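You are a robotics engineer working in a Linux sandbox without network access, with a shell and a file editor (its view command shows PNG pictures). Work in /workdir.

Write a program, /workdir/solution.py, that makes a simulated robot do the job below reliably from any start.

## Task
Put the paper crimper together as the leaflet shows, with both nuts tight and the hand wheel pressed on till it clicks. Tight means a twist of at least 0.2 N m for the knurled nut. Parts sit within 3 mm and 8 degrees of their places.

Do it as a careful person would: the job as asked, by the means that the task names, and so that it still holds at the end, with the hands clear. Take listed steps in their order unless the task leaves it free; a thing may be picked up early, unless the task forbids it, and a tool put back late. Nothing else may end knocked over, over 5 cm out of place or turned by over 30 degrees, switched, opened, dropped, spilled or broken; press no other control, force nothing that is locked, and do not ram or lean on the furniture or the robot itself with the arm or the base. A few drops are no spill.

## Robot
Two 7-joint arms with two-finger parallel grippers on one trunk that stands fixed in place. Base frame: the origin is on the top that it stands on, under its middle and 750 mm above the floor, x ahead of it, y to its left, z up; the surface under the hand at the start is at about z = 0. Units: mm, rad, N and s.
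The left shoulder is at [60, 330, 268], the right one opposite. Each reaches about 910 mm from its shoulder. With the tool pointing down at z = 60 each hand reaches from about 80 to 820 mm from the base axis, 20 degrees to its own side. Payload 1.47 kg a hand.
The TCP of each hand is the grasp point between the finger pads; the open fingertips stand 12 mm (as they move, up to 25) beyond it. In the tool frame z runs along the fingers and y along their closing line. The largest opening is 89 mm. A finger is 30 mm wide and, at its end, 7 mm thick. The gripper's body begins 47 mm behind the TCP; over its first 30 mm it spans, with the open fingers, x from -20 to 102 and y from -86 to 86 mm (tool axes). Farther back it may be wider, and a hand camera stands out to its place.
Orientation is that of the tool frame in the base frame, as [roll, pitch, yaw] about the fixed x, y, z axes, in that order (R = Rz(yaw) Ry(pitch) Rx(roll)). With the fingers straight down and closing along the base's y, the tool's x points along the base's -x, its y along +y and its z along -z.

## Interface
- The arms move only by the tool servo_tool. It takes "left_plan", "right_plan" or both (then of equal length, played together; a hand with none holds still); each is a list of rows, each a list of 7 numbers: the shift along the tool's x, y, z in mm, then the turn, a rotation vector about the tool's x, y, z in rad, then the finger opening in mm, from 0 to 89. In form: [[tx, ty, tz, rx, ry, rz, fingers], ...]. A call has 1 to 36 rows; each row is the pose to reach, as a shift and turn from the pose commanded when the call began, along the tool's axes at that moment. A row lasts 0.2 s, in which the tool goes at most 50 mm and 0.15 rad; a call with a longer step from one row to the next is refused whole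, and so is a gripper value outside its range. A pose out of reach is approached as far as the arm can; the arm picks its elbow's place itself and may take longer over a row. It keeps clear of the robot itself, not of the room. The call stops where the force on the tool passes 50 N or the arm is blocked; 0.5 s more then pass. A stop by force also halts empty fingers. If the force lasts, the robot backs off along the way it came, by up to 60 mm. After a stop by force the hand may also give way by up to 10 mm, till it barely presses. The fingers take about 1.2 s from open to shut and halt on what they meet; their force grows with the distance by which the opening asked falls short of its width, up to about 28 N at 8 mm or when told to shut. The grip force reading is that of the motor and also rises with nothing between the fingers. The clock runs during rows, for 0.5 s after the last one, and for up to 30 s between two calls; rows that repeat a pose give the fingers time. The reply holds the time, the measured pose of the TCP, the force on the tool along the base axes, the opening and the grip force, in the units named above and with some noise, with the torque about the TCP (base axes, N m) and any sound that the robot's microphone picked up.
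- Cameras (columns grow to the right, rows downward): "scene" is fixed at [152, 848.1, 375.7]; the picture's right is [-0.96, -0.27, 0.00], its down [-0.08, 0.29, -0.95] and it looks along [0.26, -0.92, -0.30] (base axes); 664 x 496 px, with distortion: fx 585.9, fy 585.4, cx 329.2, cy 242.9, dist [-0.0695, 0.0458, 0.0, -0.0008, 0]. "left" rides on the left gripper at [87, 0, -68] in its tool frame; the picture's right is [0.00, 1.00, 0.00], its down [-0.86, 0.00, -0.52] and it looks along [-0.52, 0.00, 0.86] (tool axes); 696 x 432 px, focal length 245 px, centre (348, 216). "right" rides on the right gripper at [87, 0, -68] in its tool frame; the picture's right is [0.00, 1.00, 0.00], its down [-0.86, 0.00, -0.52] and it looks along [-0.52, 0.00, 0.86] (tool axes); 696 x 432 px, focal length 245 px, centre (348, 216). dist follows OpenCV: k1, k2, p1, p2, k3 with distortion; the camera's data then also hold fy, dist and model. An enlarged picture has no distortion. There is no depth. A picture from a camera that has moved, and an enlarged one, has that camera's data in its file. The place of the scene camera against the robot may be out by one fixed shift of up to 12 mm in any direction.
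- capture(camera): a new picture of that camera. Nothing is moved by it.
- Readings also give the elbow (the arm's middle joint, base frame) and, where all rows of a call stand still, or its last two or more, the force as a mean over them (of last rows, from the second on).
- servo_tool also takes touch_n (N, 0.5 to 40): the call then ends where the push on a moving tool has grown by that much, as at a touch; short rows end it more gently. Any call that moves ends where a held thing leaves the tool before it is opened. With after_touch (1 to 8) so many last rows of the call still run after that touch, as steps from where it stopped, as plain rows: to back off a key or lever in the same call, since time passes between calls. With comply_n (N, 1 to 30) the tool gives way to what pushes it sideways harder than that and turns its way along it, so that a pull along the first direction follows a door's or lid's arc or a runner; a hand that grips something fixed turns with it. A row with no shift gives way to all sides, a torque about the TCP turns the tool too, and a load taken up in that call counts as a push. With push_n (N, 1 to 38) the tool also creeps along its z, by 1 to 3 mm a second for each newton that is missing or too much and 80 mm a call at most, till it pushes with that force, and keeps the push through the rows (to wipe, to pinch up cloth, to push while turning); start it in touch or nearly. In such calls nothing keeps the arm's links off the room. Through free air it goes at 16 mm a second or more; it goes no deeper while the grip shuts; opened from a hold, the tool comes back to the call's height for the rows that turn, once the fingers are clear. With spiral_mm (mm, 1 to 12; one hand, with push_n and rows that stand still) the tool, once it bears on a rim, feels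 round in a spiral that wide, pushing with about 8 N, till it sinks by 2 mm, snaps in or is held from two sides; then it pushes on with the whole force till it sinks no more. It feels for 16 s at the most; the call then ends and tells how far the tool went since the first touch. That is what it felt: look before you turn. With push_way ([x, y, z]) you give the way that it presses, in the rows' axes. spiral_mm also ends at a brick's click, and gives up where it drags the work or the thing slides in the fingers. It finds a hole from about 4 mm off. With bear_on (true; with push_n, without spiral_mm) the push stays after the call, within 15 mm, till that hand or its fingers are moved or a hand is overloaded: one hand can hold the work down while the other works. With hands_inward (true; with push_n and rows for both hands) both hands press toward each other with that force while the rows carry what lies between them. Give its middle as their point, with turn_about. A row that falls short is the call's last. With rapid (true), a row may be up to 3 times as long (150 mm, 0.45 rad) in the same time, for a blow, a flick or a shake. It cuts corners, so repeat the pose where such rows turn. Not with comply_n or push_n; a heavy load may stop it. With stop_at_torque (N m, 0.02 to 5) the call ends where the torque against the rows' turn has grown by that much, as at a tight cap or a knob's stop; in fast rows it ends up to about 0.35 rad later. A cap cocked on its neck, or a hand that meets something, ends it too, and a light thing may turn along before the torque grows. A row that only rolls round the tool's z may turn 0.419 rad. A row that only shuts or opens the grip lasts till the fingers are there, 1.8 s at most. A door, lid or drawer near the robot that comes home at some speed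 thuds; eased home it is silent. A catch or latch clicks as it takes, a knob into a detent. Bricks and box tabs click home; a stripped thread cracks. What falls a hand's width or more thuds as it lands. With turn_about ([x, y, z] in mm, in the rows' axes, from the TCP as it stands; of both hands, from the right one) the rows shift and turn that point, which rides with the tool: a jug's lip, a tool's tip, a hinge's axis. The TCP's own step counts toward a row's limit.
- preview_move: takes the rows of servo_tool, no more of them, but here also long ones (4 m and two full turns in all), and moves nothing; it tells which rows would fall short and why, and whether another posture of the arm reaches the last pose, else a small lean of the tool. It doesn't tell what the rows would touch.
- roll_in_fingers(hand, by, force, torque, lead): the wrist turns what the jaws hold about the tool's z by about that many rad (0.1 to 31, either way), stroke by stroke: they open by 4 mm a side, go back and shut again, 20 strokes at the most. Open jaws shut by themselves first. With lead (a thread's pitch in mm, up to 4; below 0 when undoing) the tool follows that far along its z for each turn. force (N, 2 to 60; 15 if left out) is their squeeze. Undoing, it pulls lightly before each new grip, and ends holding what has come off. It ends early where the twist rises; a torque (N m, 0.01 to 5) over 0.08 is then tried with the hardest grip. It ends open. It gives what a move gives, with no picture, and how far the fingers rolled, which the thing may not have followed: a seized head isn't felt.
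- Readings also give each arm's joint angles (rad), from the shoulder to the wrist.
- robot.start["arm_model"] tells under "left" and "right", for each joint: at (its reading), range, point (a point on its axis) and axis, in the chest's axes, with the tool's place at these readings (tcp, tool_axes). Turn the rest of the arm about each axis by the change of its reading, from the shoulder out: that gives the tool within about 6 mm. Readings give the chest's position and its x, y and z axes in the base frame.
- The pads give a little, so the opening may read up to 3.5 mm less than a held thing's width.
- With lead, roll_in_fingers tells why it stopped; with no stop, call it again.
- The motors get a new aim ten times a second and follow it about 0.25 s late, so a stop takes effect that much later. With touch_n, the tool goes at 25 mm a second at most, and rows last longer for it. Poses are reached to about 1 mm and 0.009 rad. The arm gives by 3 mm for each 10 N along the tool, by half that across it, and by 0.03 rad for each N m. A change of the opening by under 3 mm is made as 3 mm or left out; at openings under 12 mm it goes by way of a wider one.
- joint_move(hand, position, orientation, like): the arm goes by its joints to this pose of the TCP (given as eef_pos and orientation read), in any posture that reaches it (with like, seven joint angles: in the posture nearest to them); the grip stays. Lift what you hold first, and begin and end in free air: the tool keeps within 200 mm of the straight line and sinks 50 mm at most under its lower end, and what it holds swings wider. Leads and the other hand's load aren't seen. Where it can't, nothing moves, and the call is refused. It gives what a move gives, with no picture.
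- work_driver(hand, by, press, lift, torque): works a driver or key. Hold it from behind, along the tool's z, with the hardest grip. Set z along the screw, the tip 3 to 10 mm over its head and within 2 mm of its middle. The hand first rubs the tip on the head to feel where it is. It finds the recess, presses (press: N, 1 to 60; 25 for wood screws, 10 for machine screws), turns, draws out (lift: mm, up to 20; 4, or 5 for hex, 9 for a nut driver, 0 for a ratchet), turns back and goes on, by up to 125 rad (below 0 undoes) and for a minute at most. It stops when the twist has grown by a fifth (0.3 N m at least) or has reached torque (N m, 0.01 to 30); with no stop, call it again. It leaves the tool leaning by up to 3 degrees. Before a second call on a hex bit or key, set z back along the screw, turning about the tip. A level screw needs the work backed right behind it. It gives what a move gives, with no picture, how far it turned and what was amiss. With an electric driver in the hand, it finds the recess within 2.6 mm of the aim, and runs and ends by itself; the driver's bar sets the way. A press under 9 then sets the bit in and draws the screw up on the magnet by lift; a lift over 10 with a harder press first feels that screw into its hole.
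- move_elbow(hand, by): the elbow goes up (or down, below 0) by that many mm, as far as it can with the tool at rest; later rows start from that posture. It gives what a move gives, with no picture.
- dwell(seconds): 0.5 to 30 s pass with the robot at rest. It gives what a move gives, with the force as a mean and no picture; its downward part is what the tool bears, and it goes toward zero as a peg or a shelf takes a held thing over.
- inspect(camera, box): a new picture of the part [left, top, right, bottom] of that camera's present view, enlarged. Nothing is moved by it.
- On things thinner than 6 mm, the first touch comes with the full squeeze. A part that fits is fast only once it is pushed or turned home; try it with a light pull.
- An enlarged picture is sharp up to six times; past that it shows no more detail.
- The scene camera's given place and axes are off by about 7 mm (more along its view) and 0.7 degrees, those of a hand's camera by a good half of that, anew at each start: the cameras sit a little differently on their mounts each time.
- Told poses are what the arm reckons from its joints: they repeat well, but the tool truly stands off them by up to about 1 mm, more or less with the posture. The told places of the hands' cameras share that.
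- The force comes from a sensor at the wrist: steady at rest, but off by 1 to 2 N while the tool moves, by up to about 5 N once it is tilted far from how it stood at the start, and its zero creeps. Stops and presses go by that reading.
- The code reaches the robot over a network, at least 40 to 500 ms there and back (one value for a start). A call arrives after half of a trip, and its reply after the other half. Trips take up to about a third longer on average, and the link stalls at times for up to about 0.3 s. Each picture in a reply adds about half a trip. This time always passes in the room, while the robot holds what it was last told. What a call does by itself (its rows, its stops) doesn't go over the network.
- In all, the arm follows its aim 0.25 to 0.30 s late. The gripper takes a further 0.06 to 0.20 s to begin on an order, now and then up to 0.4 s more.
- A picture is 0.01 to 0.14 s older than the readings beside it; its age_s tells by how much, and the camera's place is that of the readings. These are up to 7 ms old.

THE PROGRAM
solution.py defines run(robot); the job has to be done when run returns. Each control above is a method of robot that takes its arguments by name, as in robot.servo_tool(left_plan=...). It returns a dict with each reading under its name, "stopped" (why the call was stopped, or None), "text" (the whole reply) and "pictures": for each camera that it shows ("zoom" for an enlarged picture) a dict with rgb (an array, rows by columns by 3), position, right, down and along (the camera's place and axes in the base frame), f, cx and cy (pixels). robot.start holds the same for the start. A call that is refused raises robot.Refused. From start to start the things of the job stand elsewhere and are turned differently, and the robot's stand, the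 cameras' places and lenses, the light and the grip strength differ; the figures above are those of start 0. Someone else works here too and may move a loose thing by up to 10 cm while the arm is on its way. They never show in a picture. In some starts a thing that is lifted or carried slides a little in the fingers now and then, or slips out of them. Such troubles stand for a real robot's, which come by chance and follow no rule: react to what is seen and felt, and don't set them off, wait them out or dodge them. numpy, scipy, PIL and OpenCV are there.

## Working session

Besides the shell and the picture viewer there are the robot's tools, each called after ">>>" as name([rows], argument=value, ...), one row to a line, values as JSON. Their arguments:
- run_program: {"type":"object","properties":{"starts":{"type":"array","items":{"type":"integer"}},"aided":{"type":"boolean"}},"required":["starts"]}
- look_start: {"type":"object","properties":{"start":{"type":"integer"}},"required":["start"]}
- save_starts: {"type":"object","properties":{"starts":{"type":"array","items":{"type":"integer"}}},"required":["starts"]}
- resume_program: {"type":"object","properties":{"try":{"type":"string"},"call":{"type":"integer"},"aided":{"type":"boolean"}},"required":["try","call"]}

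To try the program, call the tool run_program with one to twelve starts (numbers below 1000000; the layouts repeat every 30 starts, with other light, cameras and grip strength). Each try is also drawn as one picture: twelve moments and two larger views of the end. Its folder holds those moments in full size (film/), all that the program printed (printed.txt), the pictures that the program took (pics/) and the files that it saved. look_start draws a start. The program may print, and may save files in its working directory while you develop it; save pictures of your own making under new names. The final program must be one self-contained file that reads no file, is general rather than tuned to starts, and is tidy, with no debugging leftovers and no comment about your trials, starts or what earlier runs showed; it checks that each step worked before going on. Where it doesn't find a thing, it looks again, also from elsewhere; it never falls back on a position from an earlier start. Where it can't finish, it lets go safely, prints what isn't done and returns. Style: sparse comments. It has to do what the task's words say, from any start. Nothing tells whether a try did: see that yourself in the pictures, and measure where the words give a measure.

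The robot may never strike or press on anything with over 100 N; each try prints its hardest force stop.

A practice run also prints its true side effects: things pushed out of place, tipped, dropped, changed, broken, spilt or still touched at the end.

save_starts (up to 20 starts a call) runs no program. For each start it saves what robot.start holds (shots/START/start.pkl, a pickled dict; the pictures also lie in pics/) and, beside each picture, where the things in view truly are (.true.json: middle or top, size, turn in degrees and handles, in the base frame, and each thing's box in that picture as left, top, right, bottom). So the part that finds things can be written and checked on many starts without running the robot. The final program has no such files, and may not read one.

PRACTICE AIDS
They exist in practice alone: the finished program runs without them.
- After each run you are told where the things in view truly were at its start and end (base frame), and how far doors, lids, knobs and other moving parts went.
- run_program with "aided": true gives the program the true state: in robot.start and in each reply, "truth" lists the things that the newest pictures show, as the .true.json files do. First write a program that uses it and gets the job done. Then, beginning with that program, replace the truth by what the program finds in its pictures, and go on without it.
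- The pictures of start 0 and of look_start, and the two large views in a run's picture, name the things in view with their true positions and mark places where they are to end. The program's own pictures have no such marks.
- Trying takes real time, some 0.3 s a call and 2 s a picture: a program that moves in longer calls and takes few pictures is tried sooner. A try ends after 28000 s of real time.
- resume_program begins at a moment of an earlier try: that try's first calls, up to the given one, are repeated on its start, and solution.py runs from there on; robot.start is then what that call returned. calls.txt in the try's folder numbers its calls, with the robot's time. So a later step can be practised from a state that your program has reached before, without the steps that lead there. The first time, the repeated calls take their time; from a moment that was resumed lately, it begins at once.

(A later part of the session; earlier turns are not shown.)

```bash
cd /workdir; cat runs/034_start71/log.txt | tail -50; cat runs/034_start71/printed.txt | tail; dev/mk; diff solution.py runs/034_start71/solution.py | head -80
```

```text
>>> right [288.6 -55.8 153.5] 25.8 -0.284
>>> open [-0.03 -0.06 -0.01]
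>>> shut [-0.01 -0.08  0.04] 27.0
>>> undone [-0.11 -0.13  0.  ]
>>> [ 0.01  0.01 -0.01  0.01  0.01  0.   -0.03  0.02 -0.01  0.02  0.04  0.07  0.11  0.13  0.17  0.24  0.32  0.32  0.26  0.22  0.15  0.09  0.12  0.32  0.29  0.25  0.2   0.14  0.08  0.16  0.29  0.28  0.22
  0.2 ] 27.0 [-0.1  0.2 -0.1]
>>> open [-0.02  0.   -0.01]
>>> shut [ 0.02 -0.13 -0.02] 27.0
>>> [0.09 0.04 0.22 0.31 0.24 0.2  0.17 0.09 0.11 0.31] 26.2 [ 2.6 -2.4  0.5]
>>> open [0. 0. 0.]
>>> shut [-0.09 -0.2   0.04] 27.0
>>> [0.16 0.08 0.09 0.23 0.23 0.26 0.16 0.14 0.08 0.14] 25.8 [ 3.8 -1.7  0.1]
>>> time_s: 876.0
left_eef_pos: [339.8, 682.5, 379.9]
left_orientation: [3.141, 0.002, 0.0]
left_ft_force: [0.5, 0.2, 0.4]
left_torque: [-0.04, 0.07, 0.01]
left_opening: 69.5
left_grip_force: 0.3
left_joint angles: [-0.771, -0.08, -0.12, 1.693, -0.012, 1.529, -0.89]
left_elbow: [76.1, 354.0, 564.0]
right_eef_pos: [289.1, -56.1, 154.2]
right_orientation: [-3.14, -0.007, -2.171]
right_ft_force: [0.3, -0.7, 0.3]
right_torque: [-0.01, -0.03, -0.08]
right_opening: 26.2
right_grip_force: 28.0
right_joint angles: [2.557, -1.641, -1.145, 2.414, -1.285, 1.909, -2.246]
right_elbow: [331.2, -451.9, 269.1]
right joints allow a turn about the tool's z of: [6.109, -0.873]
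chest position: [0.0, -0.0, 268.1]
chest axes: [[1.0, 0.0, 0.0], [0.0, 1.0, 0.0], [0.0, 0.0, 1.0]]
stopped in row 10 (right hand): the torque grew by the amount asked; the commanded pose is now the measured one
right_ft_force: [0.3, -0.7, 0.3]
right_torque: [-0.01, -0.03, -0.08]
right_opening: 26.2
right_grip_force: 28.0
right_joint angles: [2.557, -1.641, -1.145, 2.414, -1.285, 1.909, -2.246]
right_elbow: [331.2, -451.9, 269.1]
right joints allow a turn about the tool's z of: [6.109, -0.873]
chest position: [0.0, -0.0, 268.1]
chest axes: [[1.0, 0.0, 0.0], [0.0, 1.0, 0.0], [0.0, 0.0, 1.0]]
stopped in row 10 (right hand): the torque grew by the amount asked; the commanded pose is now the measured one
425c425
<         self.parked, self.spurned, self.overhead = False, [], np.full(GRID, TRAVEL_HEIGHT)
---
>         self.parked, self.spurned = False, []
438c438
<         self.force, self.torque, self.elbow = get("ft_force"), get("torque"), get("elbow")
---
>         self.force, self.torque = get("ft_force"), get("torque")
563,570c563,564
<     def lift_elbow(self):
<         if self.elbow[2] < 420:
<             with suppress(Failed):
<                 self.call("move_elbow", hand=self.side, by=float(540 - self.elbow[2]))
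<                 self.note_aim(self.aim)
< 
<     def raised(self, T, toward=None):
<         """The pose, lifted until the hand and its load pass over everything there, or on the way to another pose."""
---
>     def raised(self, T):
>         """The pose, lifted until the hand and its load pass over everything."""
572,573c566
<         way = T[:3, 3] if toward is None else np.linspace(T[:3, 3], toward[:3, 3], 12)
<         return shifted(T, Z * max(0, self.overhead[cells(way)].max() - apply(T, points)[:, 2].min()))
---
>         return shifted(T, Z * max(0, TRAVEL_HEIGHT - apply(T, points)[:, 2].min()))
575,576c568,569
<     def rise(self, toward=None):
<         up = self.raised(self.aim, toward)
---
>     def rise(self):
>         up = self.raised(self.aim)
605c598
<         self.rise(T)
---
>         self.rise()
609c602
<         over = self.raised(T, self.T)
---
>         over = self.raised(T)
786,787c779
<                 wood = ((classes == TABLE) | (classes == BOARD)).astype(np.uint8)
<                 bare += (cv2.morphologyEx(wood, cv2.MORPH_OPEN, disc(2)) if z > 45 else wood) & (bare < 2)
---
>                 bare += ((classes == TABLE) | (classes == BOARD)) & (bare < 2)
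798,802d789
<     def overhead(self):
<         """How high a travelling hand has to be over each cell."""
<         tall = cv2.morphologyEx(self.heights(), cv2.MORPH_OPEN, disc(8))
<         return np.maximum(cv2.dilate(tall, disc(120)) + 40, TRAVEL_HEIGHT)
< 
879,880c866
<             sunk = foot[2] - apply(flat, kind.shape.corners)[:, 2].min()
<             T, score = kind.tidied(shifted(flat, Z * sunk * (abs(sunk) < 2.5))), again
---
>             T, score = kind.tidied(flat), again
1062,1063c1048
< AXLE_HEIGHT, NUT_ON_STUD, NUT_HOME = 47.7, 138.5, 130.0
< PITCH, STROKE, TIGHT, WELL_TIGHT = 1.25, 2.65, 0.23, 0.29
---
> AXLE_HEIGHT, NUT_ON_STUD, NUT_HOME, PITCH, TIGHT = 47.7, 138.5, 130.0, 1.25, 0.35
1159,1161d1143
<         overhead = self.table.overhead()
<         for arm in self.arms:
<             arm.overhead = overhead
1468,1473c1450,1452
<         """Pushes the wheel on until it clicks. Should the frame slide first, it holds better against a brisk push."""
<         for distance in [*np.arange(-1.5, -13.6, -1.5), -19, -25]:
<             brisk = distance < -15
<             if brisk:
<                 arm.move(at(distance + 20, offset), step=5)
<             arm.move(at(distance, offset), step=21 if brisk else 1.5)
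---
>         """Pushes the wheel on until it clicks, then eases off."""
>         for distance in np.arange(-1.5, -18.1, -1.5):
>             arm.move(at(distance, offset), step=1.5)
1478c1457
<             if push > 32:
---
>             if push > 38:
1499,1500c1478,1491
```

>>> run_program(starts=[60,69,78,65,81,82,83,84,85,86,87,88])

```text
start 60: the program ran to its end; ended at 1206 s after 635 calls; force stops 0; side effects: none; picture: runs/035_start60/film.png
truly, at the start (base frame, mm): crimper frame middle [259.0, -33.0, 70.0], turned -172.0 degrees; bearing block middle [284.0, -110.0, 13.0], turned -12.0 degrees; pressure block middle [285.0, -253.0, 22.0], turned -172.0 degrees; bearing block middle [303.0, -317.0, 22.0], turned -120.0 degrees; pressure block middle [214.0, -420.0, 22.0], turned -132.0 degrees; drive roller middle [193.0, 291.0, 23.0], turned 178.0 degrees; top roller middle [283.0, 299.0, 23.0], turned 178.0 degrees; bridge plate middle [188.0, -277.0, 23.0], turned -97.0 degrees; knurled nut middle [417.0, -299.0, 10.0], turned -124.0 degrees; knurled nut middle [326.0, -225.0, 19.0], turned -115.0 degrees; hand wheel middle [315.0, 158.0, 22.0], turned 60.0 degrees; glue nozzle middle [480.0, -345.0, 169.0], turned to 120.0 degrees (shut 0.0, open 120.0); glue bottle collar middle [480.0, -345.0, 150.0], turned -128.0 degrees; glue bottle middle [480.0, -345.0, 78.0], turned -128.0 degrees; wide three-petal cone middle [432.0, 96.0, 18.0], its own corners [[397.0, 130.0, 16.0], [405.0, 57.0, 9.0], [423.0, 57.0, 30.0], [458.0, 102.0, 3.0]], 49% lying open; narrow three-petal cone middle [429.0, 14.0, 27.0], its own corners [[403.0, 43.0, 2.0], [417.0, -24.0, 2.0], [454.0, -14.0, 2.0], [460.0, 41.0, 1.0]], 67% lying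 open
truly, at the end (base frame, mm): crimper frame middle [254.0, -34.0, 70.0], turned -171.0 degrees; bearing block middle [204.0, -42.0, 27.0], turned -171.0 degrees; pressure block middle [302.0, -26.0, 97.0], turned -171.0 degrees; bearing block middle [303.0, -25.0, 27.0], turned -171.0 degrees; pressure block middle [204.0, -42.0, 97.0], turned -171.0 degrees; drive roller middle [263.0, -32.0, 48.0], turned 99.0 degrees; top roller middle [252.0, -34.0, 76.0], turned 99.0 degrees; bridge plate middle [254.0, -33.0, 125.0], turned -171.0 degrees; knurled nut middle [207.0, -59.0, 130.0], turned -163.0 degrees; knurled nut middle [300.0, -9.0, 130.0], turned -137.0 degrees; hand wheel middle [329.0, -21.0, 48.0], turned 99.0 degrees; rose bouquet middle [427.0, -811.0, 145.0], turned -90.0 degrees; bird house ornament middle [509.0, -607.0, 138.0], turned -144.0 degrees; sixty second key middle [207.0, -589.0, 99.0], slid to -0.0 (shut 0.0, open 2.0); thirty second key middle [207.0, -559.0, 99.0], slid to -0.0 (shut 0.0, open 2.0); small banana bunch middle [637.0, -790.0, 231.0], turned 6.0 degrees
truly, parts that move: glue nozzle turns from 0 (shut) to 120 (open) degrees: 120 at the start, 120 to 120 on the way, 120 at the end; sixty second key slides from 0 (shut) to 2 (open) mm: -0 at the start, -0 to -0 on the way, -0 at the end; thirty second key slides from 0 (shut) to 2 (open) mm: -0 at the start, -0 to -0 on the way, -0 at the end
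nut: it slipped out of the fingers
The crimper is together.

start 69: the program ran to its end; ended at 1319 s after 644 calls; force stops 0; side effects: none; picture: runs/035_start69/film.png
truly, at the start (base frame, mm): crimper frame middle [257.0, -3.0, 70.0], turned -165.0 degrees; bearing block middle [345.0, -313.0, 22.0], turned -145.0 degrees; pressure block middle [230.0, -261.0, 22.0], turned 27.0 degrees; bearing block middle [277.0, -338.0, 22.0], turned 164.0 degrees; pressure block middle [338.0, -367.0, 22.0], turned 16.0 degrees; drive roller middle [218.0, 309.0, 23.0], turned 180.0 degrees; top roller middle [308.0, 320.0, 23.0], turned 180.0 degrees; bridge plate middle [246.0, -168.0, 23.0], turned 142.0 degrees; knurled nut middle [377.0, -225.0, 19.0], turned -76.0 degrees; knurled nut middle [227.0, -336.0, 19.0], turned 67.0 degrees; hand wheel middle [221.0, 199.0, 22.0], turned 12.0 degrees; glue nozzle middle [480.0, -345.0, 169.0], turned to 120.0 degrees (shut 0.0, open 120.0); glue bottle collar middle [480.0, -345.0, 150.0], turned -128.0 degrees; glue bottle middle [480.0, -345.0, 78.0], turned -128.0 degrees; paper bud middle [520.0, -169.0, 4.0], its own corners [[504.0, -158.0, 5.0], [502.0, -172.0, 5.0], [535.0, -175.0, 2.0], [536.0, -171.0, 2.0]], 100% lying open; wide three-petal cone middle [432.0, 96.0, 18.0], its own corners [[397.0, 130.0, 16.0], [405.0, 57.0, 9.0], [423.0, 57.0, 30.0], [458.0, 102.0, 3.0]], 49% lying open
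truly, at the end (base frame, mm): crimper frame middle [257.0, -3.0, 70.0], turned -165.0 degrees; bearing block middle [306.0, 10.0, 27.0], turned -164.0 degrees; pressure block middle [305.0, 10.0, 97.0], turned 15.0 degrees; bearing block middle [209.0, -16.0, 27.0], turned -165.0 degrees; pressure block middle [209.0, -16.0, 97.0], turned 16.0 degrees; drive roller middle [266.0, 0.0, 48.0], turned 106.0 degrees; top roller middle [256.0, -3.0, 76.0], turned 106.0 degrees; bridge plate middle [258.0, -3.0, 125.0], turned -165.0 degrees; knurled nut middle [301.0, 27.0, 130.0], turned -111.0 degrees; knurled nut middle [214.0, -32.0, 130.0], turned 52.0 degrees; hand wheel middle [331.0, 18.0, 48.0], turned 106.0 degrees; rose bouquet middle [427.0, -811.0, 145.0], turned -90.0 degrees; bird house ornament middle [509.0, -607.0, 138.0], turned -144.0 degrees; sixty second key middle [207.0, -589.0, 99.0], slid to -0.0 (shut 0.0, open 2.0); thirty second key middle [207.0, -559.0, 99.0], slid to -0.0 (shut 0.0, open 2.0); small banana bunch middle [637.0, -790.0, 231.0], turned 6.0 degrees
truly, parts that move: glue nozzle turns from 0 (shut) to 120 (open) degrees: 120 at the start, 120 to 120 on the way, 120 at the end; sixty second key slides from 0 (shut) to 2 (open) mm: -0 at the start, -0 to -0 on the way, -0 at the end; thirty second key slides from 0 (shut) to 2 (open) mm: -0 at the start, -0 to -0 on the way, -0 at the end
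nut: it slipped out of the fingers
nut: the fingers did not close on it
The crimper is together.

start 78: the program ran to its end; ended at 1159 s after 703 calls; force stops 0; side effects: none; picture: runs/035_start78/film.png
truly, at the start (base frame, mm): crimper frame middle [242.0, -22.0, 70.0], turned -92.0 degrees; bearing block middle [264.0, -116.0, 10.0], turned 164.0 degrees; pressure block middle [250.0, -205.0, 22.0], turned -94.0 degrees; bearing block middle [391.0, -420.0, 13.0], turned 60.0 degrees; pressure block middle [185.0, -157.0, 22.0], turned -160.0 degrees; drive roller middle [210.0, 304.0, 23.0], turned -177.0 degrees; top roller middle [300.0, 320.0, 23.0], turned -177.0 degrees; bridge plate middle [183.0, -347.0, 23.0], turned 100.0 degrees; knurled nut middle [295.0, -126.0, 12.0], turned -132.0 degrees; knurled nut middle [286.0, -327.0, 19.0], turned -42.0 degrees; hand wheel middle [223.0, 182.0, 22.0], turned -2.0 degrees; wide three-petal cone middle [432.0, 96.0, 18.0], its own corners [[397.0, 130.0, 16.0], [405.0, 57.0, 9.0], [423.0, 57.0, 30.0], [458.0, 102.0, 3.0]], 49% lying open; glue nozzle middle [480.0, -345.0, 169.0], turned to 120.0 degrees (shut 0.0, open 120.0); glue bottle collar middle [480.0, -345.0, 150.0], turned -128.0 degrees; flattened three-petal cone middle [509.0, 186.0, 12.0], its own corners [[501.0, 207.0, 1.0], [474.0, 158.0, 0.0], [560.0, 142.0, 5.0], [505.0, 208.0, 3.0]], 62% lying open; narrow three-petal cone middle [429.0, 14.0, 27.0], its own corners [[403.0, 43.0, 2.0], [417.0, -24.0, 2.0], [454.0, -14.0, 2.0], [460.0, 41.0, 1.0]], 67% lying open
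truly, at the end (base frame, mm): crimper frame middle [242.0, -22.0, 70.0], turned -92.0 degrees; bearing block middle [244.0, 28.0, 27.0], turned 88.0 degrees; pressure block middle [244.0, 28.0, 97.0], turned -92.0 degrees; bearing block middle [240.0, -72.0, 27.0], turned -93.0 degrees; drive roller middle [243.0, -12.0, 48.0], turned 178.0 degrees; top roller middle [242.0, -23.0, 76.0], turned 178.0 degrees; bridge plate middle [242.0, -22.0, 125.0], turned 88.0 degrees; knurled nut middle [295.0, -126.0, 12.0], turned -130.0 degrees; knurled nut middle [257.0, -73.0, 130.0], turned -71.0 degrees; hand wheel middle [224.0, 182.0, 22.0], turned -2.0 degrees; rose bouquet middle [427.0, -811.0, 145.0], turned -90.0 degrees; bird house ornament middle [509.0, -607.0, 138.0], turned -144.0 degrees; sixty second key middle [207.0, -589.0, 99.0], slid to -0.0 (shut 0.0, open 2.0); thirty second key middle [207.0, -559.0, 99.0], slid to -0.0 (shut 0.0, open 2.0); small banana bunch middle [637.0, -790.0, 231.0], turned 6.0 degrees; faceted vase middle [428.0, -812.0, 86.0], turned -90.0 degrees
truly, parts that move: glue nozzle turns from 0 (shut) to 120 (open) degrees: 120 at the start, 120 to 120 on the way, 120 at the end; sixty second key slides from 0 (shut) to 2 (open) mm: -0 at the start, -0 to -0 on the way, -0 at the end; thirty second key slides from 0 (shut) to 2 (open) mm: -0 at the start, -0 to -0 on the way, -0 at the end
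bridge plate: it slipped out of the fingers
bridge plate: the bridge plate sits badly in the fingers
Stopped: no nut lies where it can be taken. Not fitted: nut, hand wheel

start 65: the program ran to its end; ended at 1371 s after 698 calls; force stops 0; side effects: none; picture: runs/035_start65/film.png
truly, at the start (base frame, mm): crimper frame middle [260.0, -38.0, 70.0], turned -26.0 degrees; bearing block middle [309.0, -272.0, 22.0], turned 124.0 degrees; pressure block middle [199.0, -327.0, 22.0], turned -177.0 degrees; bearing block middle [391.0, -381.0, 10.0], turned -122.0 degrees; pressure block middle [280.0, -418.0, 22.0], turned 119.0 degrees; drive roller middle [208.0, 297.0, 23.0], turned -176.0 degrees; top roller middle [297.0, 315.0, 23.0], turned -176.0 degrees; bridge plate middle [240.0, -215.0, 23.0], turned -88.0 degrees; knurled nut middle [250.0, -311.0, 19.0], turned 76.0 degrees; knurled nut middle [232.0, -394.0, 19.0], turned 38.0 degrees; hand wheel middle [332.0, 184.0, 22.0], turned -109.0 degrees; rose bouquet middle [427.0, -811.0, 145.0], turned -90.0 degrees; sixty second key middle [207.0, -589.0, 99.0], slid to -0.0 (shut 0.0, open 2.0); thirty second key middle [207.0, -559.0, 99.0], slid to -0.0 (shut 0.0, open 2.0); nail lamp middle [248.0, -564.0, 50.0], turned -90.0 degrees; narrow three-petal cone middle [429.0, 14.0, 27.0], its own corners [[403.0, 43.0, 2.0], [417.0, -24.0, 2.0], [454.0, -14.0, 2.0], [460.0, 41.0, 1.0]], 67% lying open
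truly, at the end (base frame, mm): crimper frame middle [254.0, -34.0, 70.0], turned -25.0 degrees; bearing block middle [208.0, -13.0, 27.0], turned 155.0 degrees; pressure block middle [299.0, -55.0, 97.0], turned 155.0 degrees; bearing block middle [299.0, -55.0, 27.0], turned -25.0 degrees; drive roller middle [262.0, -38.0, 48.0], turned 65.0 degrees; top roller middle [253.0, -33.0, 76.0], turned -115.0 degrees; bridge plate middle [254.0, -34.0, 125.0], turned -25.0 degrees; knurled nut middle [201.0, -29.0, 130.0], turned 44.0 degrees; knurled nut middle [306.0, -40.0, 130.0], turned 16.0 degrees; hand wheel middle [323.0, -67.0, 48.0], turned -116.0 degrees; rose bouquet middle [427.0, -811.0, 145.0], turned -90.0 degrees; bird house ornament middle [509.0, -607.0, 138.0], turned -144.0 degrees; sixty second key middle [207.0, -589.0, 99.0], slid to -0.0 (shut 0.0, open 2.0); thirty second key middle [207.0, -559.0, 99.0], slid to -0.0 (shut 0.0, open 2.0); small banana bunch middle [637.0, -790.0, 231.0], turned 6.0 degrees; faceted vase middle [428.0, -812.0, 86.0], turned -90.0 degrees
truly, parts that move: sixty second key slides from 0 (shut) to 2 (open) mm: -0 at the start, -0 to -0 on the way, -0 at the end; thirty second key slides from 0 (shut) to 2 (open) mm: -0 at the start, -0 to -0 on the way, -0 at the end; glue nozzle turns from 0 (shut) to 120 (open) degrees: 120 at the start, 120 to 120 on the way, 120 at the end
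bearing block: the fingers did not close on it
hand wheel: the frame is not where it was
The crimper is together.

start 81: the program ran to its end; ended at 1002 s after 592 calls; force stops 0; side effects: none; picture: runs/035_start81/film.png
truly, at the start (base frame, mm): crimper frame middle [206.0, -8.0, 70.0], turned 66.0 degrees; bearing block middle [324.0, -320.0, 22.0], turned 14.0 degrees; pressure block middle [328.0, -403.0, 22.0], turned 92.0 degrees; bearing block middle [231.0, -332.0, 22.0], turned 82.0 degrees; pressure block middle [364.0, -201.0, 22.0], turned 131.0 degrees; drive roller middle [219.0, 295.0, 23.0], turned -179.0 degrees; top roller middle [309.0, 308.0, 23.0], turned -179.0 degrees; bridge plate middle [240.0, -215.0, 23.0], turned -88.0 degrees; knurled nut middle [183.0, -353.0, 19.0], turned 153.0 degrees; knurled nut middle [306.0, -264.0, 19.0], turned 85.0 degrees; hand wheel middle [293.0, 142.0, 22.0], turned 4.0 degrees; glue nozzle middle [480.0, -345.0, 169.0], turned to 120.0 degrees (shut 0.0, open 120.0); glue bottle collar middle [480.0, -345.0, 150.0], turned -128.0 degrees; glue bottle middle [480.0, -345.0, 78.0], turned -128.0 degrees; narrow three-petal cone middle [429.0, 14.0, 27.0], its own corners [[403.0, 43.0, 2.0], [417.0, -24.0, 2.0], [454.0, -14.0, 2.0], [460.0, 41.0, 1.0]], 67% lying open; wide three-petal cone middle [432.0, 96.0, 18.0], its own corners [[397.0, 130.0, 16.0], [405.0, 57.0, 9.0], [423.0, 57.0, 30.0], [458.0, 102.0, 3.0]], 49% lying open
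truly, at the end (base frame, mm): crimper frame middle [206.0, -8.0, 70.0], turned 66.0 degrees; bearing block middle [227.0, 38.0, 27.0], turned 66.0 degrees; pressure block middle [227.0, 37.0, 97.0], turned 66.0 degrees; drive roller middle [211.0, 0.0, 48.0], turned 156.0 degrees; top roller middle [206.0, -10.0, 76.0], turned 156.0 degrees; bridge plate middle [207.0, -9.0, 125.0], turned -114.0 degrees; knurled nut middle [211.0, 45.0, 130.0], turned 136.0 degrees; knurled nut middle [202.0, -61.0, 130.0], turned 63.0 degrees; hand wheel middle [238.0, 62.0, 48.0], turned 154.0 degrees; rose bouquet middle [427.0, -811.0, 145.0], turned -90.0 degrees; bird house ornament middle [509.0, -607.0, 138.0], turned -144.0 degrees; sixty second key middle [207.0, -589.0, 99.0], slid to -0.0 (shut 0.0, open 2.0); thirty second key middle [207.0, -559.0, 99.0], slid to -0.0 (shut 0.0, open 2.0); small banana bunch middle [637.0, -790.0, 231.0], turned 6.0 degrees; faceted vase middle [428.0, -812.0, 86.0], turned -90.0 degrees; oval sign middle [500.0, -595.0, 91.0], turned -144.0 degrees
truly, parts that move: glue nozzle turns from 0 (shut) to 120 (open) degrees: 120 at the start, 120 to 120 on the way, 120 at the end; sixty second key slides from 0 (shut) to 2 (open) mm: -0 at the start, -0 to -0 on the way, -0 at the end; thirty second key slides from 0 (shut) to 2 (open) mm: -0 at the start, -0 to -0 on the way, -0 at the end
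The crimper is together.

start 82: the program ran to its end; ended at 1672 s after 953 calls; force stops 0; side effects: none; picture: runs/035_start82/film.png
truly, at the start (base frame, mm): crimper frame middle [308.0, 4.0, 70.0], turned -85.0 degrees; bearing block middle [391.0, -413.0, 10.0], turned -143.0 degrees; pressure block middle [312.0, -327.0, 22.0], turned 50.0 degrees; bearing block middle [363.0, -193.0, 22.0], turned -66.0 degrees; pressure block middle [317.0, -417.0, 22.0], turned -144.0 degrees; drive roller middle [193.0, 317.0, 23.0], turned 176.0 degrees; top roller middle [283.0, 322.0, 23.0], turned 176.0 degrees; bridge plate middle [253.0, -129.0, 22.0], turned 14.0 degrees; knurled nut middle [359.0, -333.0, 19.0], turned -84.0 degrees; knurled nut middle [192.0, -347.0, 19.0], turned -137.0 degrees; hand wheel middle [274.0, 185.0, 22.0], turned -176.0 degrees; glue nozzle middle [480.0, -345.0, 169.0], turned to 120.0 degrees (shut 0.0, open 120.0); glue bottle collar middle [480.0, -345.0, 150.0], turned -128.0 degrees; glue bottle middle [480.0, -345.0, 78.0], turned -128.0 degrees; narrow three-petal cone middle [429.0, 14.0, 27.0], its own corners [[403.0, 43.0, 2.0], [417.0, -24.0, 2.0], [454.0, -14.0, 2.0], [460.0, 41.0, 1.0]], 67% lying open; wide three-petal cone middle [432.0, 96.0, 18.0], its own corners [[397.0, 130.0, 16.0], [405.0, 57.0, 9.0], [423.0, 57.0, 30.0], [458.0, 102.0, 3.0]], 49% lying open
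truly, at the end (base frame, mm): crimper frame middle [308.0, 4.0, 70.0], turned -85.0 degrees; bearing block middle [304.0, 54.0, 27.0], turned -84.0 degrees; pressure block middle [303.0, 54.0, 97.0], turned 95.0 degrees; drive roller middle [308.0, 14.0, 48.0], turned -174.0 degrees; top roller middle [308.0, 3.0, 76.0], turned -174.0 degrees; bridge plate middle [308.0, 4.0, 125.0], turned 96.0 degrees; knurled nut middle [286.0, 52.0, 130.0], turned 28.0 degrees; hand wheel middle [301.0, 81.0, 48.0], turned 6.0 degrees; rose bouquet middle [427.0, -811.0, 145.0], turned -90.0 degrees; bird house ornament middle [509.0, -607.0, 138.0], turned -144.0 degrees; sixty second key middle [207.0, -589.0, 99.0], slid to -0.0 (shut 0.0, open 2.0); thirty second key middle [207.0, -559.0, 99.0], slid to -0.0 (shut 0.0, open 2.0); small banana bunch middle [637.0, -790.0, 231.0], turned 6.0 degrees; faceted vase middle [428.0, -812.0, 86.0], turned -90.0 degrees; oval sign middle [500.0, -595.0, 91.0], turned -144.0 degrees; nail lamp middle [248.0, -564.0, 50.0], turned -90.0 degrees
truly, parts that move: glue nozzle turns from 0 (shut) to 120 (open) degrees: 120 at the start, 120 to 120 on the way, 120 at the end; sixty second key slides from 0 (shut) to 2 (open) mm: -0 at the start, -0 to -0 on the way, -0 at the end; thirty second key slides from 0 (shut) to 2 (open) mm: -0 at the start, -0 to -0 on the way, -0 at the end
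bearing block: it slipped out of the fingers
nut: it slipped out of the fingers
nut: it slipped out of the fingers
nut: it slipped out of the fingers
nut: it is not on its stud
The crimper is together.

start 83: the program ran to its end; ended at 1422 s after 753 calls; force stops 0; side effects: none; picture: runs/035_start83/film.png
truly, at the start (base frame, mm): crimper frame middle [218.0, 4.0, 70.0], turned -18.0 degrees; bearing block middle [353.0, -286.0, 22.0], turned -82.0 degrees; pressure block middle [396.0, -331.0, 13.0], turned -88.0 degrees; bearing block middle [337.0, -148.0, 22.0], turned 8.0 degrees; pressure block middle [302.0, -289.0, 22.0], turned -119.0 degrees; drive roller middle [216.0, 291.0, 23.0], turned 175.0 degrees; top roller middle [307.0, 294.0, 23.0], turned 175.0 degrees; bridge plate middle [206.0, -280.0, 23.0], turned 78.0 degrees; knurled nut middle [297.0, -393.0, 19.0], turned 89.0 degrees; knurled nut middle [360.0, -404.0, 19.0], turned -45.0 degrees; hand wheel middle [193.0, 174.0, 22.0], turned 73.0 degrees; glue nozzle middle [480.0, -345.0, 169.0], turned to 120.0 degrees (shut 0.0, open 120.0); glue bottle collar middle [480.0, -345.0, 150.0], turned -128.0 degrees; glue bottle middle [480.0, -345.0, 78.0], turned -128.0 degrees; parts board middle [276.0, -260.0, 5.0], turned -97.0 degrees; narrow three-petal cone middle [429.0, 14.0, 27.0], its own corners [[403.0, 43.0, 2.0], [417.0, -24.0, 2.0], [454.0, -14.0, 2.0], [460.0, 41.0, 1.0]], 67% lying open
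truly, at the end (base frame, mm): crimper frame middle [218.0, 4.0, 70.0], turned -18.0 degrees; bearing block middle [266.0, -11.0, 27.0], turned -18.0 degrees; bearing block middle [171.0, 19.0, 27.0], turned -16.0 degrees; pressure block middle [266.0, -11.0, 97.0], turned 163.0 degrees; drive roller middle [230.0, 1.0, 48.0], turned 72.0 degrees; top roller middle [218.0, 5.0, 76.0], turned -108.0 degrees; bridge plate middle [218.0, 5.0, 125.0], turned -18.0 degrees; knurled nut middle [271.0, 6.0, 130.0], turned 64.0 degrees; knurled nut middle [165.0, 3.0, 130.0], turned -66.0 degrees; hand wheel middle [194.0, 174.0, 22.0], turned 73.0 degrees; rose bouquet middle [427.0, -811.0, 145.0], turned -90.0 degrees; bird house ornament middle [509.0, -607.0, 138.0], turned -144.0 degrees; sixty second key middle [207.0, -589.0, 99.0], slid to -0.0 (shut 0.0, open 2.0); thirty second key middle [207.0, -559.0, 99.0], slid to -0.0 (shut 0.0, open 2.0); small banana bunch middle [637.0, -790.0, 231.0], turned 6.0 degrees; faceted vase middle [428.0, -812.0, 86.0], turned -90.0 degrees
truly, parts that move: glue nozzle turns from 0 (shut) to 120 (open) degrees: 120 at the start, 120 to 120 on the way, 120 at the end; sixty second key slides from 0 (shut) to 2 (open) mm: -0 at the start, -0 to -0 on the way, -0 at the end; thirty second key slides from 0 (shut) to 2 (open) mm: -0 at the start, -0 to -0 on the way, -0 at the end
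hand wheel: it is no longer where it was
hand wheel: it is no longer where it was
hand wheel: it is no longer where it was
hand wheel: it is no longer where it was
hand wheel: it is no longer where it was
hand wheel: it is no longer where it was
hand wheel: it is no longer where it was
hand wheel: it is no longer where it was
hand wheel: it is no longer where it was
hand wheel: it is no longer where it was
hand wheel: it is no longer where it was
hand wheel: it is no longer where it was
hand wheel: it is no longer where it was
hand wheel: it is no longer where it was
hand wheel: it is no longer where it was
hand wheel: it is no longer where it was
Stopped: the hand wheel could not be fitted. Not fitted: hand wheel

start 84: the program ran to its end; ended at 1039 s after 526 calls; force stops 0; side effects: none; picture: runs/035_start84/film.png
truly, at the start (base frame, mm): crimper frame middle [263.0, -43.0, 70.0], turned -177.0 degrees; bearing block middle [355.0, -181.0, 22.0], turned 38.0 degrees; pressure block middle [186.0, -161.0, 22.0], turned -80.0 degrees; bearing block middle [249.0, -413.0, 22.0], turned 16.0 degrees; pressure block middle [376.0, -289.0, 13.0], turned 160.0 degrees; drive roller middle [202.0, 300.0, 23.0], turned -177.0 degrees; top roller middle [292.0, 316.0, 23.0], turned -177.0 degrees; bridge plate middle [235.0, -274.0, 23.0], turned 179.0 degrees; knurled nut middle [338.0, -388.0, 19.0], turned 99.0 degrees; hand wheel middle [372.0, 217.0, 14.0], turned 99.0 degrees; glue nozzle middle [480.0, -345.0, 169.0], turned to 120.0 degrees (shut 0.0, open 120.0); glue bottle collar middle [480.0, -345.0, 150.0], turned -128.0 degrees; glue bottle middle [480.0, -345.0, 78.0], turned -128.0 degrees; wide three-petal cone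 middle [432.0, 96.0, 18.0], its own corners [[397.0, 130.0, 16.0], [405.0, 57.0, 9.0], [423.0, 57.0, 30.0], [458.0, 102.0, 3.0]], 49% lying open; narrow three-petal cone middle [429.0, 14.0, 27.0], its own corners [[403.0, 43.0, 2.0], [417.0, -24.0, 2.0], [454.0, -14.0, 2.0], [460.0, 41.0, 1.0]], 67% lying open; parts board middle [257.0, -281.0, 5.0], turned -94.0 degrees
truly, at the end (base frame, mm): crimper frame middle [263.0, -43.0, 70.0], turned -177.0 degrees; bearing block middle [313.0, -41.0, 27.0], turned 3.0 degrees; pressure block middle [213.0, -46.0, 97.0], turned 3.0 degrees; bearing block middle [212.0, -46.0, 27.0], turned 3.0 degrees; pressure block middle [313.0, -41.0, 97.0], turned -177.0 degrees; drive roller middle [272.0, -43.0, 48.0], turned 93.0 degrees; top roller middle [262.0, -44.0, 76.0], turned 93.0 degrees; bridge plate middle [262.0, -43.0, 125.0], turned -177.0 degrees; knurled nut middle [214.0, -63.0, 130.0], turned 63.0 degrees; knurled nut middle [312.0, -24.0, 130.0], turned 72.0 degrees; hand wheel middle [340.0, -39.0, 48.0], turned 92.0 degrees; rose bouquet middle [427.0, -811.0, 145.0], turned -90.0 degrees; bird house ornament middle [509.0, -607.0, 138.0], turned -144.0 degrees; sixty second key middle [207.0, -589.0, 99.0], slid to -0.0 (shut 0.0, open 2.0); thirty second key middle [207.0, -559.0, 99.0], slid to -0.0 (shut 0.0, open 2.0); small banana bunch middle [637.0, -790.0, 231.0], turned 6.0 degrees
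truly, parts that move: glue nozzle turns from 0 (shut) to 120 (open) degrees: 120 at the start, 120 to 120 on the way, 120 at the end; sixty second key slides from 0 (shut) to 2 (open) mm: -0 at the start, -0 to -0 on the way, -0 at the end; thirty second key slides from 0 (shut) to 2 (open) mm: -0 at the start, -0 to -0 on the way, -0 at the end
The crimper is together.

start 85: the program ran to its end; ended at 1104 s after 532 calls; force stops 0; side effects: none; picture: runs/035_start85/film.png
truly, at the start (base frame, mm): crimper frame middle [295.0, 1.0, 70.0], turned -115.0 degrees; bearing block middle [244.0, -155.0, 22.0], turned 144.0 degrees; pressure block middle [183.0, -408.0, 22.0], turned 101.0 degrees; bearing block middle [330.0, -237.0, 22.0], turned -47.0 degrees; pressure block middle [322.0, -402.0, 22.0], turned -83.0 degrees; drive roller middle [214.0, 307.0, 23.0], turned -179.0 degrees; top roller middle [304.0, 319.0, 23.0], turned -179.0 degrees; bridge plate middle [200.0, -246.0, 23.0], turned -5.0 degrees; knurled nut middle [330.0, -312.0, 19.0], turned 126.0 degrees; knurled nut middle [212.0, -323.0, 19.0], turned -63.0 degrees; hand wheel middle [228.0, 188.0, 22.0], turned -83.0 degrees; glue nozzle middle [480.0, -345.0, 169.0], turned to 120.0 degrees (shut 0.0, open 120.0); glue bottle collar middle [480.0, -345.0, 150.0], turned -128.0 degrees; glue bottle middle [480.0, -345.0, 78.0], turned -128.0 degrees; wide three-petal cone middle [432.0, 96.0, 18.0], its own corners [[397.0, 130.0, 16.0], [405.0, 57.0, 9.0], [423.0, 57.0, 30.0], [458.0, 102.0, 3.0]], 49% lying open; leaflet middle [668.0, 180.0, 133.0], turned -90.0 degrees
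truly, at the end (base frame, mm): crimper frame middle [295.0, 1.0, 70.0], turned -115.0 degrees; bearing block middle [273.0, -45.0, 27.0], turned 65.0 degrees; bearing block middle [317.0, 46.0, 27.0], turned -115.0 degrees; pressure block middle [316.0, 46.0, 97.0], turned -115.0 degrees; drive roller middle [299.0, 9.0, 48.0], turned 155.0 degrees; top roller middle [295.0, -1.0, 76.0], turned 155.0 degrees; bridge plate middle [295.0, 1.0, 125.0], turned 65.0 degrees; knurled nut middle [301.0, 53.0, 130.0], turned 102.0 degrees; knurled nut middle [289.0, -52.0, 130.0], turned -108.0 degrees; hand wheel middle [328.0, 70.0, 48.0], turned 92.0 degrees; rose bouquet middle [427.0, -811.0, 145.0], turned -90.0 degrees; bird house ornament middle [509.0, -607.0, 138.0], turned -144.0 degrees; sixty second key middle [207.0, -589.0, 99.0], slid to -0.0 (shut 0.0, open 2.0); thirty second key middle [207.0, -559.0, 99.0], slid to -0.0 (shut 0.0, open 2.0); small banana bunch middle [637.0, -790.0, 231.0], turned 6.0 degrees; faceted vase middle [428.0, -812.0, 86.0], turned -90.0 degrees
truly, parts that move: glue nozzle turns from 0 (shut) to 120 (open) degrees: 120 at the start, 120 to 120 on the way, 120 at the end; thirty second key slides from 0 (shut) to 2 (open) mm: -0 at the start, -0 to -0 on the way, -0 at the end; sixty second key slides from 0 (shut) to 2 (open) mm: -0 at the start, -0 to -0 on the way, -0 at the end
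The crimper is together.

start 86: the program ran to its end; ended at 609 s after 369 calls; force stops 0; side effects: none; picture: runs/035_start86/film.png
truly, at the start (base frame, mm): crimper frame middle [233.0, -2.0, 70.0], turned -79.0 degrees; bearing block middle [281.0, -237.0, 22.0], turned 32.0 degrees; pressure block middle [356.0, -266.0, 22.0], turned 137.0 degrees; bearing block middle [307.0, -405.0, 22.0], turned 11.0 degrees; pressure block middle [186.0, -312.0, 22.0], turned -40.0 degrees; drive roller middle [214.0, 298.0, 23.0], turned -177.0 degrees; top roller middle [304.0, 314.0, 23.0], turned -177.0 degrees; bridge plate middle [219.0, -138.0, 23.0], turned 176.0 degrees; knurled nut middle [251.0, -289.0, 19.0], turned 127.0 degrees; knurled nut middle [311.0, -347.0, 19.0], turned 23.0 degrees; hand wheel middle [361.0, 195.0, 22.0], turned -42.0 degrees; glue nozzle middle [480.0, -345.0, 169.0], turned to 120.0 degrees (shut 0.0, open 120.0); glue bottle collar middle [480.0, -345.0, 150.0], turned -128.0 degrees; wide three-petal cone middle [432.0, 96.0, 18.0], its own corners [[397.0, 130.0, 16.0], [405.0, 57.0, 9.0], [423.0, 57.0, 30.0], [458.0, 102.0, 3.0]], 49% lying open; narrow three-petal cone middle [429.0, 14.0, 27.0], its own corners [[403.0, 43.0, 2.0], [417.0, -24.0, 2.0], [454.0, -14.0, 2.0], [460.0, 41.0, 1.0]], 67% lying open; glue bottle middle [480.0, -345.0, 78.0], turned -128.0 degrees
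truly, at the end (base frame, mm): crimper frame middle [233.0, -2.0, 70.0], turned -79.0 degrees; bearing block middle [223.0, 47.0, 27.0], turned 101.0 degrees; pressure block middle [356.0, -266.0, 22.0], turned 137.0 degrees; bearing block middle [243.0, -51.0, 27.0], turned -81.0 degrees; pressure block middle [186.0, -312.0, 22.0], turned -40.0 degrees; drive roller middle [215.0, 298.0, 23.0], turned -177.0 degrees; top roller middle [305.0, 314.0, 23.0], turned -177.0 degrees; bridge plate middle [219.0, -138.0, 23.0], turned 176.0 degrees; knurled nut middle [251.0, -289.0, 19.0], turned 127.0 degrees; knurled nut middle [311.0, -347.0, 19.0], turned 23.0 degrees; hand wheel middle [362.0, 195.0, 22.0], turned -42.0 degrees; rose bouquet middle [427.0, -811.0, 145.0], turned -90.0 degrees; bird house ornament middle [509.0, -607.0, 138.0], turned -144.0 degrees; small banana bunch middle [637.0, -790.0, 231.0], turned 6.0 degrees; faceted vase middle [428.0, -812.0, 86.0], turned -90.0 degrees; oval sign middle [500.0, -595.0, 91.0], turned -144.0 degrees
truly, parts that move: glue nozzle turns from 0 (shut) to 120 (open) degrees: 120 at the start, 120 to 120 on the way, 120 at the end; sixty second key slides from 0 (shut) to 2 (open) mm: -0 at the start, -0 to -0 on the way, -0 at the end; thirty second key slides from 0 (shut) to 2 (open) mm: -0 at the start, -0 to -0 on the way, -0 at the end
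drive roller: it is no longer where it was
drive roller: it is no longer where it was
drive roller: it is no longer where it was
drive roller: it is no longer where it was
drive roller: it is no longer where it was
drive roller: it is no longer where it was
drive roller: it is no longer where it was
drive roller: it is no longer where it was
drive roller: it is no longer where it was
drive roller: it is no longer where it was
drive roller: it is no longer where it was
drive roller: the drive roller sits badly in the fingers
drive roller: it is no longer where it was
drive roller: it is no longer where it was
drive roller: the drive roller sits badly in the fingers
drive roller: it is no longer where it was
Stopped: the drive roller could not be fitted. Not fitted: drive roller, top roller, pressure block, pressure block, bridge plate, nut, nut, hand wheel

start 87: the program ran to its end; ended at 343 s after 210 calls; force stops 0; side effects: none; picture: runs/035_start87/film.png
truly, at the start (base frame, mm): crimper frame middle [210.0, -33.0, 70.0], turned 179.0 degrees; bearing block middle [377.0, -135.0, 22.0], turned -9.0 degrees; pressure block middle [404.0, -427.0, 10.0], turned -15.0 degrees; bearing block middle [321.0, -408.0, 22.0], turned -90.0 degrees; pressure block middle [368.0, -261.0, 22.0], turned 140.0 degrees; drive roller middle [205.0, 277.0, 23.0], turned -174.0 degrees; top roller middle [294.0, 298.0, 23.0], turned -174.0 degrees; bridge plate middle [259.0, -331.0, 23.0], turned 92.0 degrees; knurled nut middle [305.0, -201.0, 19.0], turned -1.0 degrees; knurled nut middle [193.0, -359.0, 19.0], turned -23.0 degrees; hand wheel middle [243.0, 131.0, 22.0], turned 64.0 degrees; rose bouquet middle [427.0, -811.0, 145.0],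 turned -90.0 degrees; sixty second key middle [207.0, -589.0, 99.0], slid to -0.0 (shut 0.0, open 2.0); thirty second key middle [207.0, -559.0, 99.0], slid to -0.0 (shut 0.0, open 2.0); nail lamp middle [249.0, -564.0, 50.0], turned -90.0 degrees; narrow three-petal cone middle [429.0, 14.0, 27.0], its own corners [[403.0, 43.0, 2.0], [417.0, -24.0, 2.0], [454.0, -14.0, 2.0], [460.0, 41.0, 1.0]], 67% lying open
truly, at the end (base frame, mm): crimper frame middle [210.0, -33.0, 70.0], turned 179.0 degrees; bearing block middle [160.0, -32.0, 27.0], turned -1.0 degrees; pressure block middle [404.0, -427.0, 10.0], turned -15.0 degrees; bearing block middle [331.0, -459.0, 10.0], turned -134.0 degrees; pressure block middle [368.0, -261.0, 22.0], turned 140.0 degrees; drive roller middle [205.0, 277.0, 23.0], turned -174.0 degrees; top roller middle [294.0, 298.0, 23.0], turned -174.0 degrees; bridge plate middle [259.0, -331.0, 23.0], turned 92.0 degrees; knurled nut middle [305.0, -201.0, 19.0], turned -1.0 degrees; knurled nut middle [193.0, -359.0, 19.0], turned -23.0 degrees; hand wheel middle [243.0, 131.0, 22.0], turned 64.0 degrees; rose bouquet middle [427.0, -811.0, 145.0], turned -90.0 degrees; bird house ornament middle [509.0, -607.0, 138.0], turned -144.0 degrees; sixty second key middle [207.0, -589.0, 99.0], slid to -0.0 (shut 0.0, open 2.0); thirty second key middle [207.0, -559.0, 99.0], slid to -0.0 (shut 0.0, open 2.0); faceted vase middle [428.0, -812.0, 86.0], turned -90.0 degrees
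truly, parts that move: sixty second key slides from 0 (shut) to 2 (open) mm: -0 at the start, -0 to -0 on the way, -0 at the end; thirty second key slides from 0 (shut) to 2 (open) mm: -0 at the start, -0 to -0 on the way, -0 at the end; glue nozzle turns from 0 (shut) to 120 (open) degrees: 120 at the start, 120 to 120 on the way, 120 at the end
bearing block: it slipped out of the fingers
Stopped: no bearing block lies where it can be taken. Not fitted: bearing block, drive roller, top roller, pressure block, pressure block, bridge plate, nut, nut, hand wheel

start 88: the program ran to its end; ended at 1331 s after 794 calls; force stops 0; side effects: none; picture: runs/035_start88/film.png
truly, at the start (base frame, mm): crimper frame middle [217.0, 4.0, 70.0], turned -162.0 degrees; bearing block middle [261.0, -234.0, 22.0], turned 140.0 degrees; pressure block middle [296.0, -383.0, 22.0], turned 135.0 degrees; bearing block middle [385.0, -403.0, 13.0], turned 113.0 degrees; pressure block middle [184.0, -236.0, 22.0], turned -71.0 degrees; drive roller middle [212.0, 301.0, 23.0], turned 174.0 degrees; top roller middle [303.0, 303.0, 23.0], turned 174.0 degrees; bridge plate middle [181.0, -142.0, 23.0], turned 174.0 degrees; knurled nut middle [372.0, -127.0, 10.0], turned 144.0 degrees; knurled nut middle [351.0, -353.0, 19.0], turned 2.0 degrees; hand wheel middle [310.0, 182.0, 22.0], turned -156.0 degrees; glue nozzle middle [480.0, -345.0, 169.0], turned to 120.0 degrees (shut 0.0, open 120.0); glue bottle collar middle [480.0, -345.0, 150.0], turned -128.0 degrees; glue bottle middle [480.0, -345.0, 78.0], turned -128.0 degrees; wide three-petal cone middle [432.0, 96.0, 18.0], its own corners [[397.0, 130.0, 16.0], [405.0, 57.0, 9.0], [423.0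, 57.0, 30.0], [458.0, 102.0, 3.0]], 49% lying open; paper bud middle [520.0, -169.0, 4.0], its own corners [[504.0, -158.0, 5.0], [502.0, -172.0, 5.0], [535.0, -175.0, 2.0], [536.0, -171.0, 2.0]], 100% lying open
truly, at the end (base frame, mm): crimper frame middle [216.0, 4.0, 70.0], turned -162.0 degrees; bearing block middle [168.0, -12.0, 27.0], turned -162.0 degrees; pressure block middle [169.0, -11.0, 97.0], turned -162.0 degrees; bearing block middle [263.0, 20.0, 27.0], turned 18.0 degrees; pressure block middle [264.0, 20.0, 97.0], turned 18.0 degrees; drive roller middle [225.0, 7.0, 48.0], turned 109.0 degrees; top roller middle [217.0, 4.0, 76.0], turned 108.0 degrees; bridge plate middle [217.0, 3.0, 125.0], turned -161.0 degrees; knurled nut middle [258.0, 36.0, 130.0], turned 108.0 degrees; knurled nut middle [174.0, -28.0, 130.0], turned -13.0 degrees; hand wheel middle [290.0, 28.0, 48.0], turned -71.0 degrees; rose bouquet middle [427.0, -811.0, 145.0], turned -90.0 degrees; bird house ornament middle [509.0, -607.0, 138.0], turned -144.0 degrees; sixty second key middle [207.0, -589.0, 99.0], slid to -0.0 (shut 0.0, open 2.0); thirty second key middle [207.0, -559.0, 99.0], slid to -0.0 (shut 0.0, open 2.0); small banana bunch middle [637.0, -790.0, 231.0], turned 6.0 degrees
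truly, parts that move: glue nozzle turns from 0 (shut) to 120 (open) degrees: 120 at the start, 120 to 120 on the way, 120 at the end; sixty second key slides from 0 (shut) to 2 (open) mm: -0 at the start, -0 to -0 on the way, -0 at the end; thirty second key slides from 0 (shut) to 2 (open) mm: -0 at the start, -0 to -0 on the way, -0 at the end
bearing block: it slipped out of the fingers
bearing block: it is no longer where it was
bearing block: it slipped out of the fingers
bearing block: it is not seen on its seat
The crimper is together.
```

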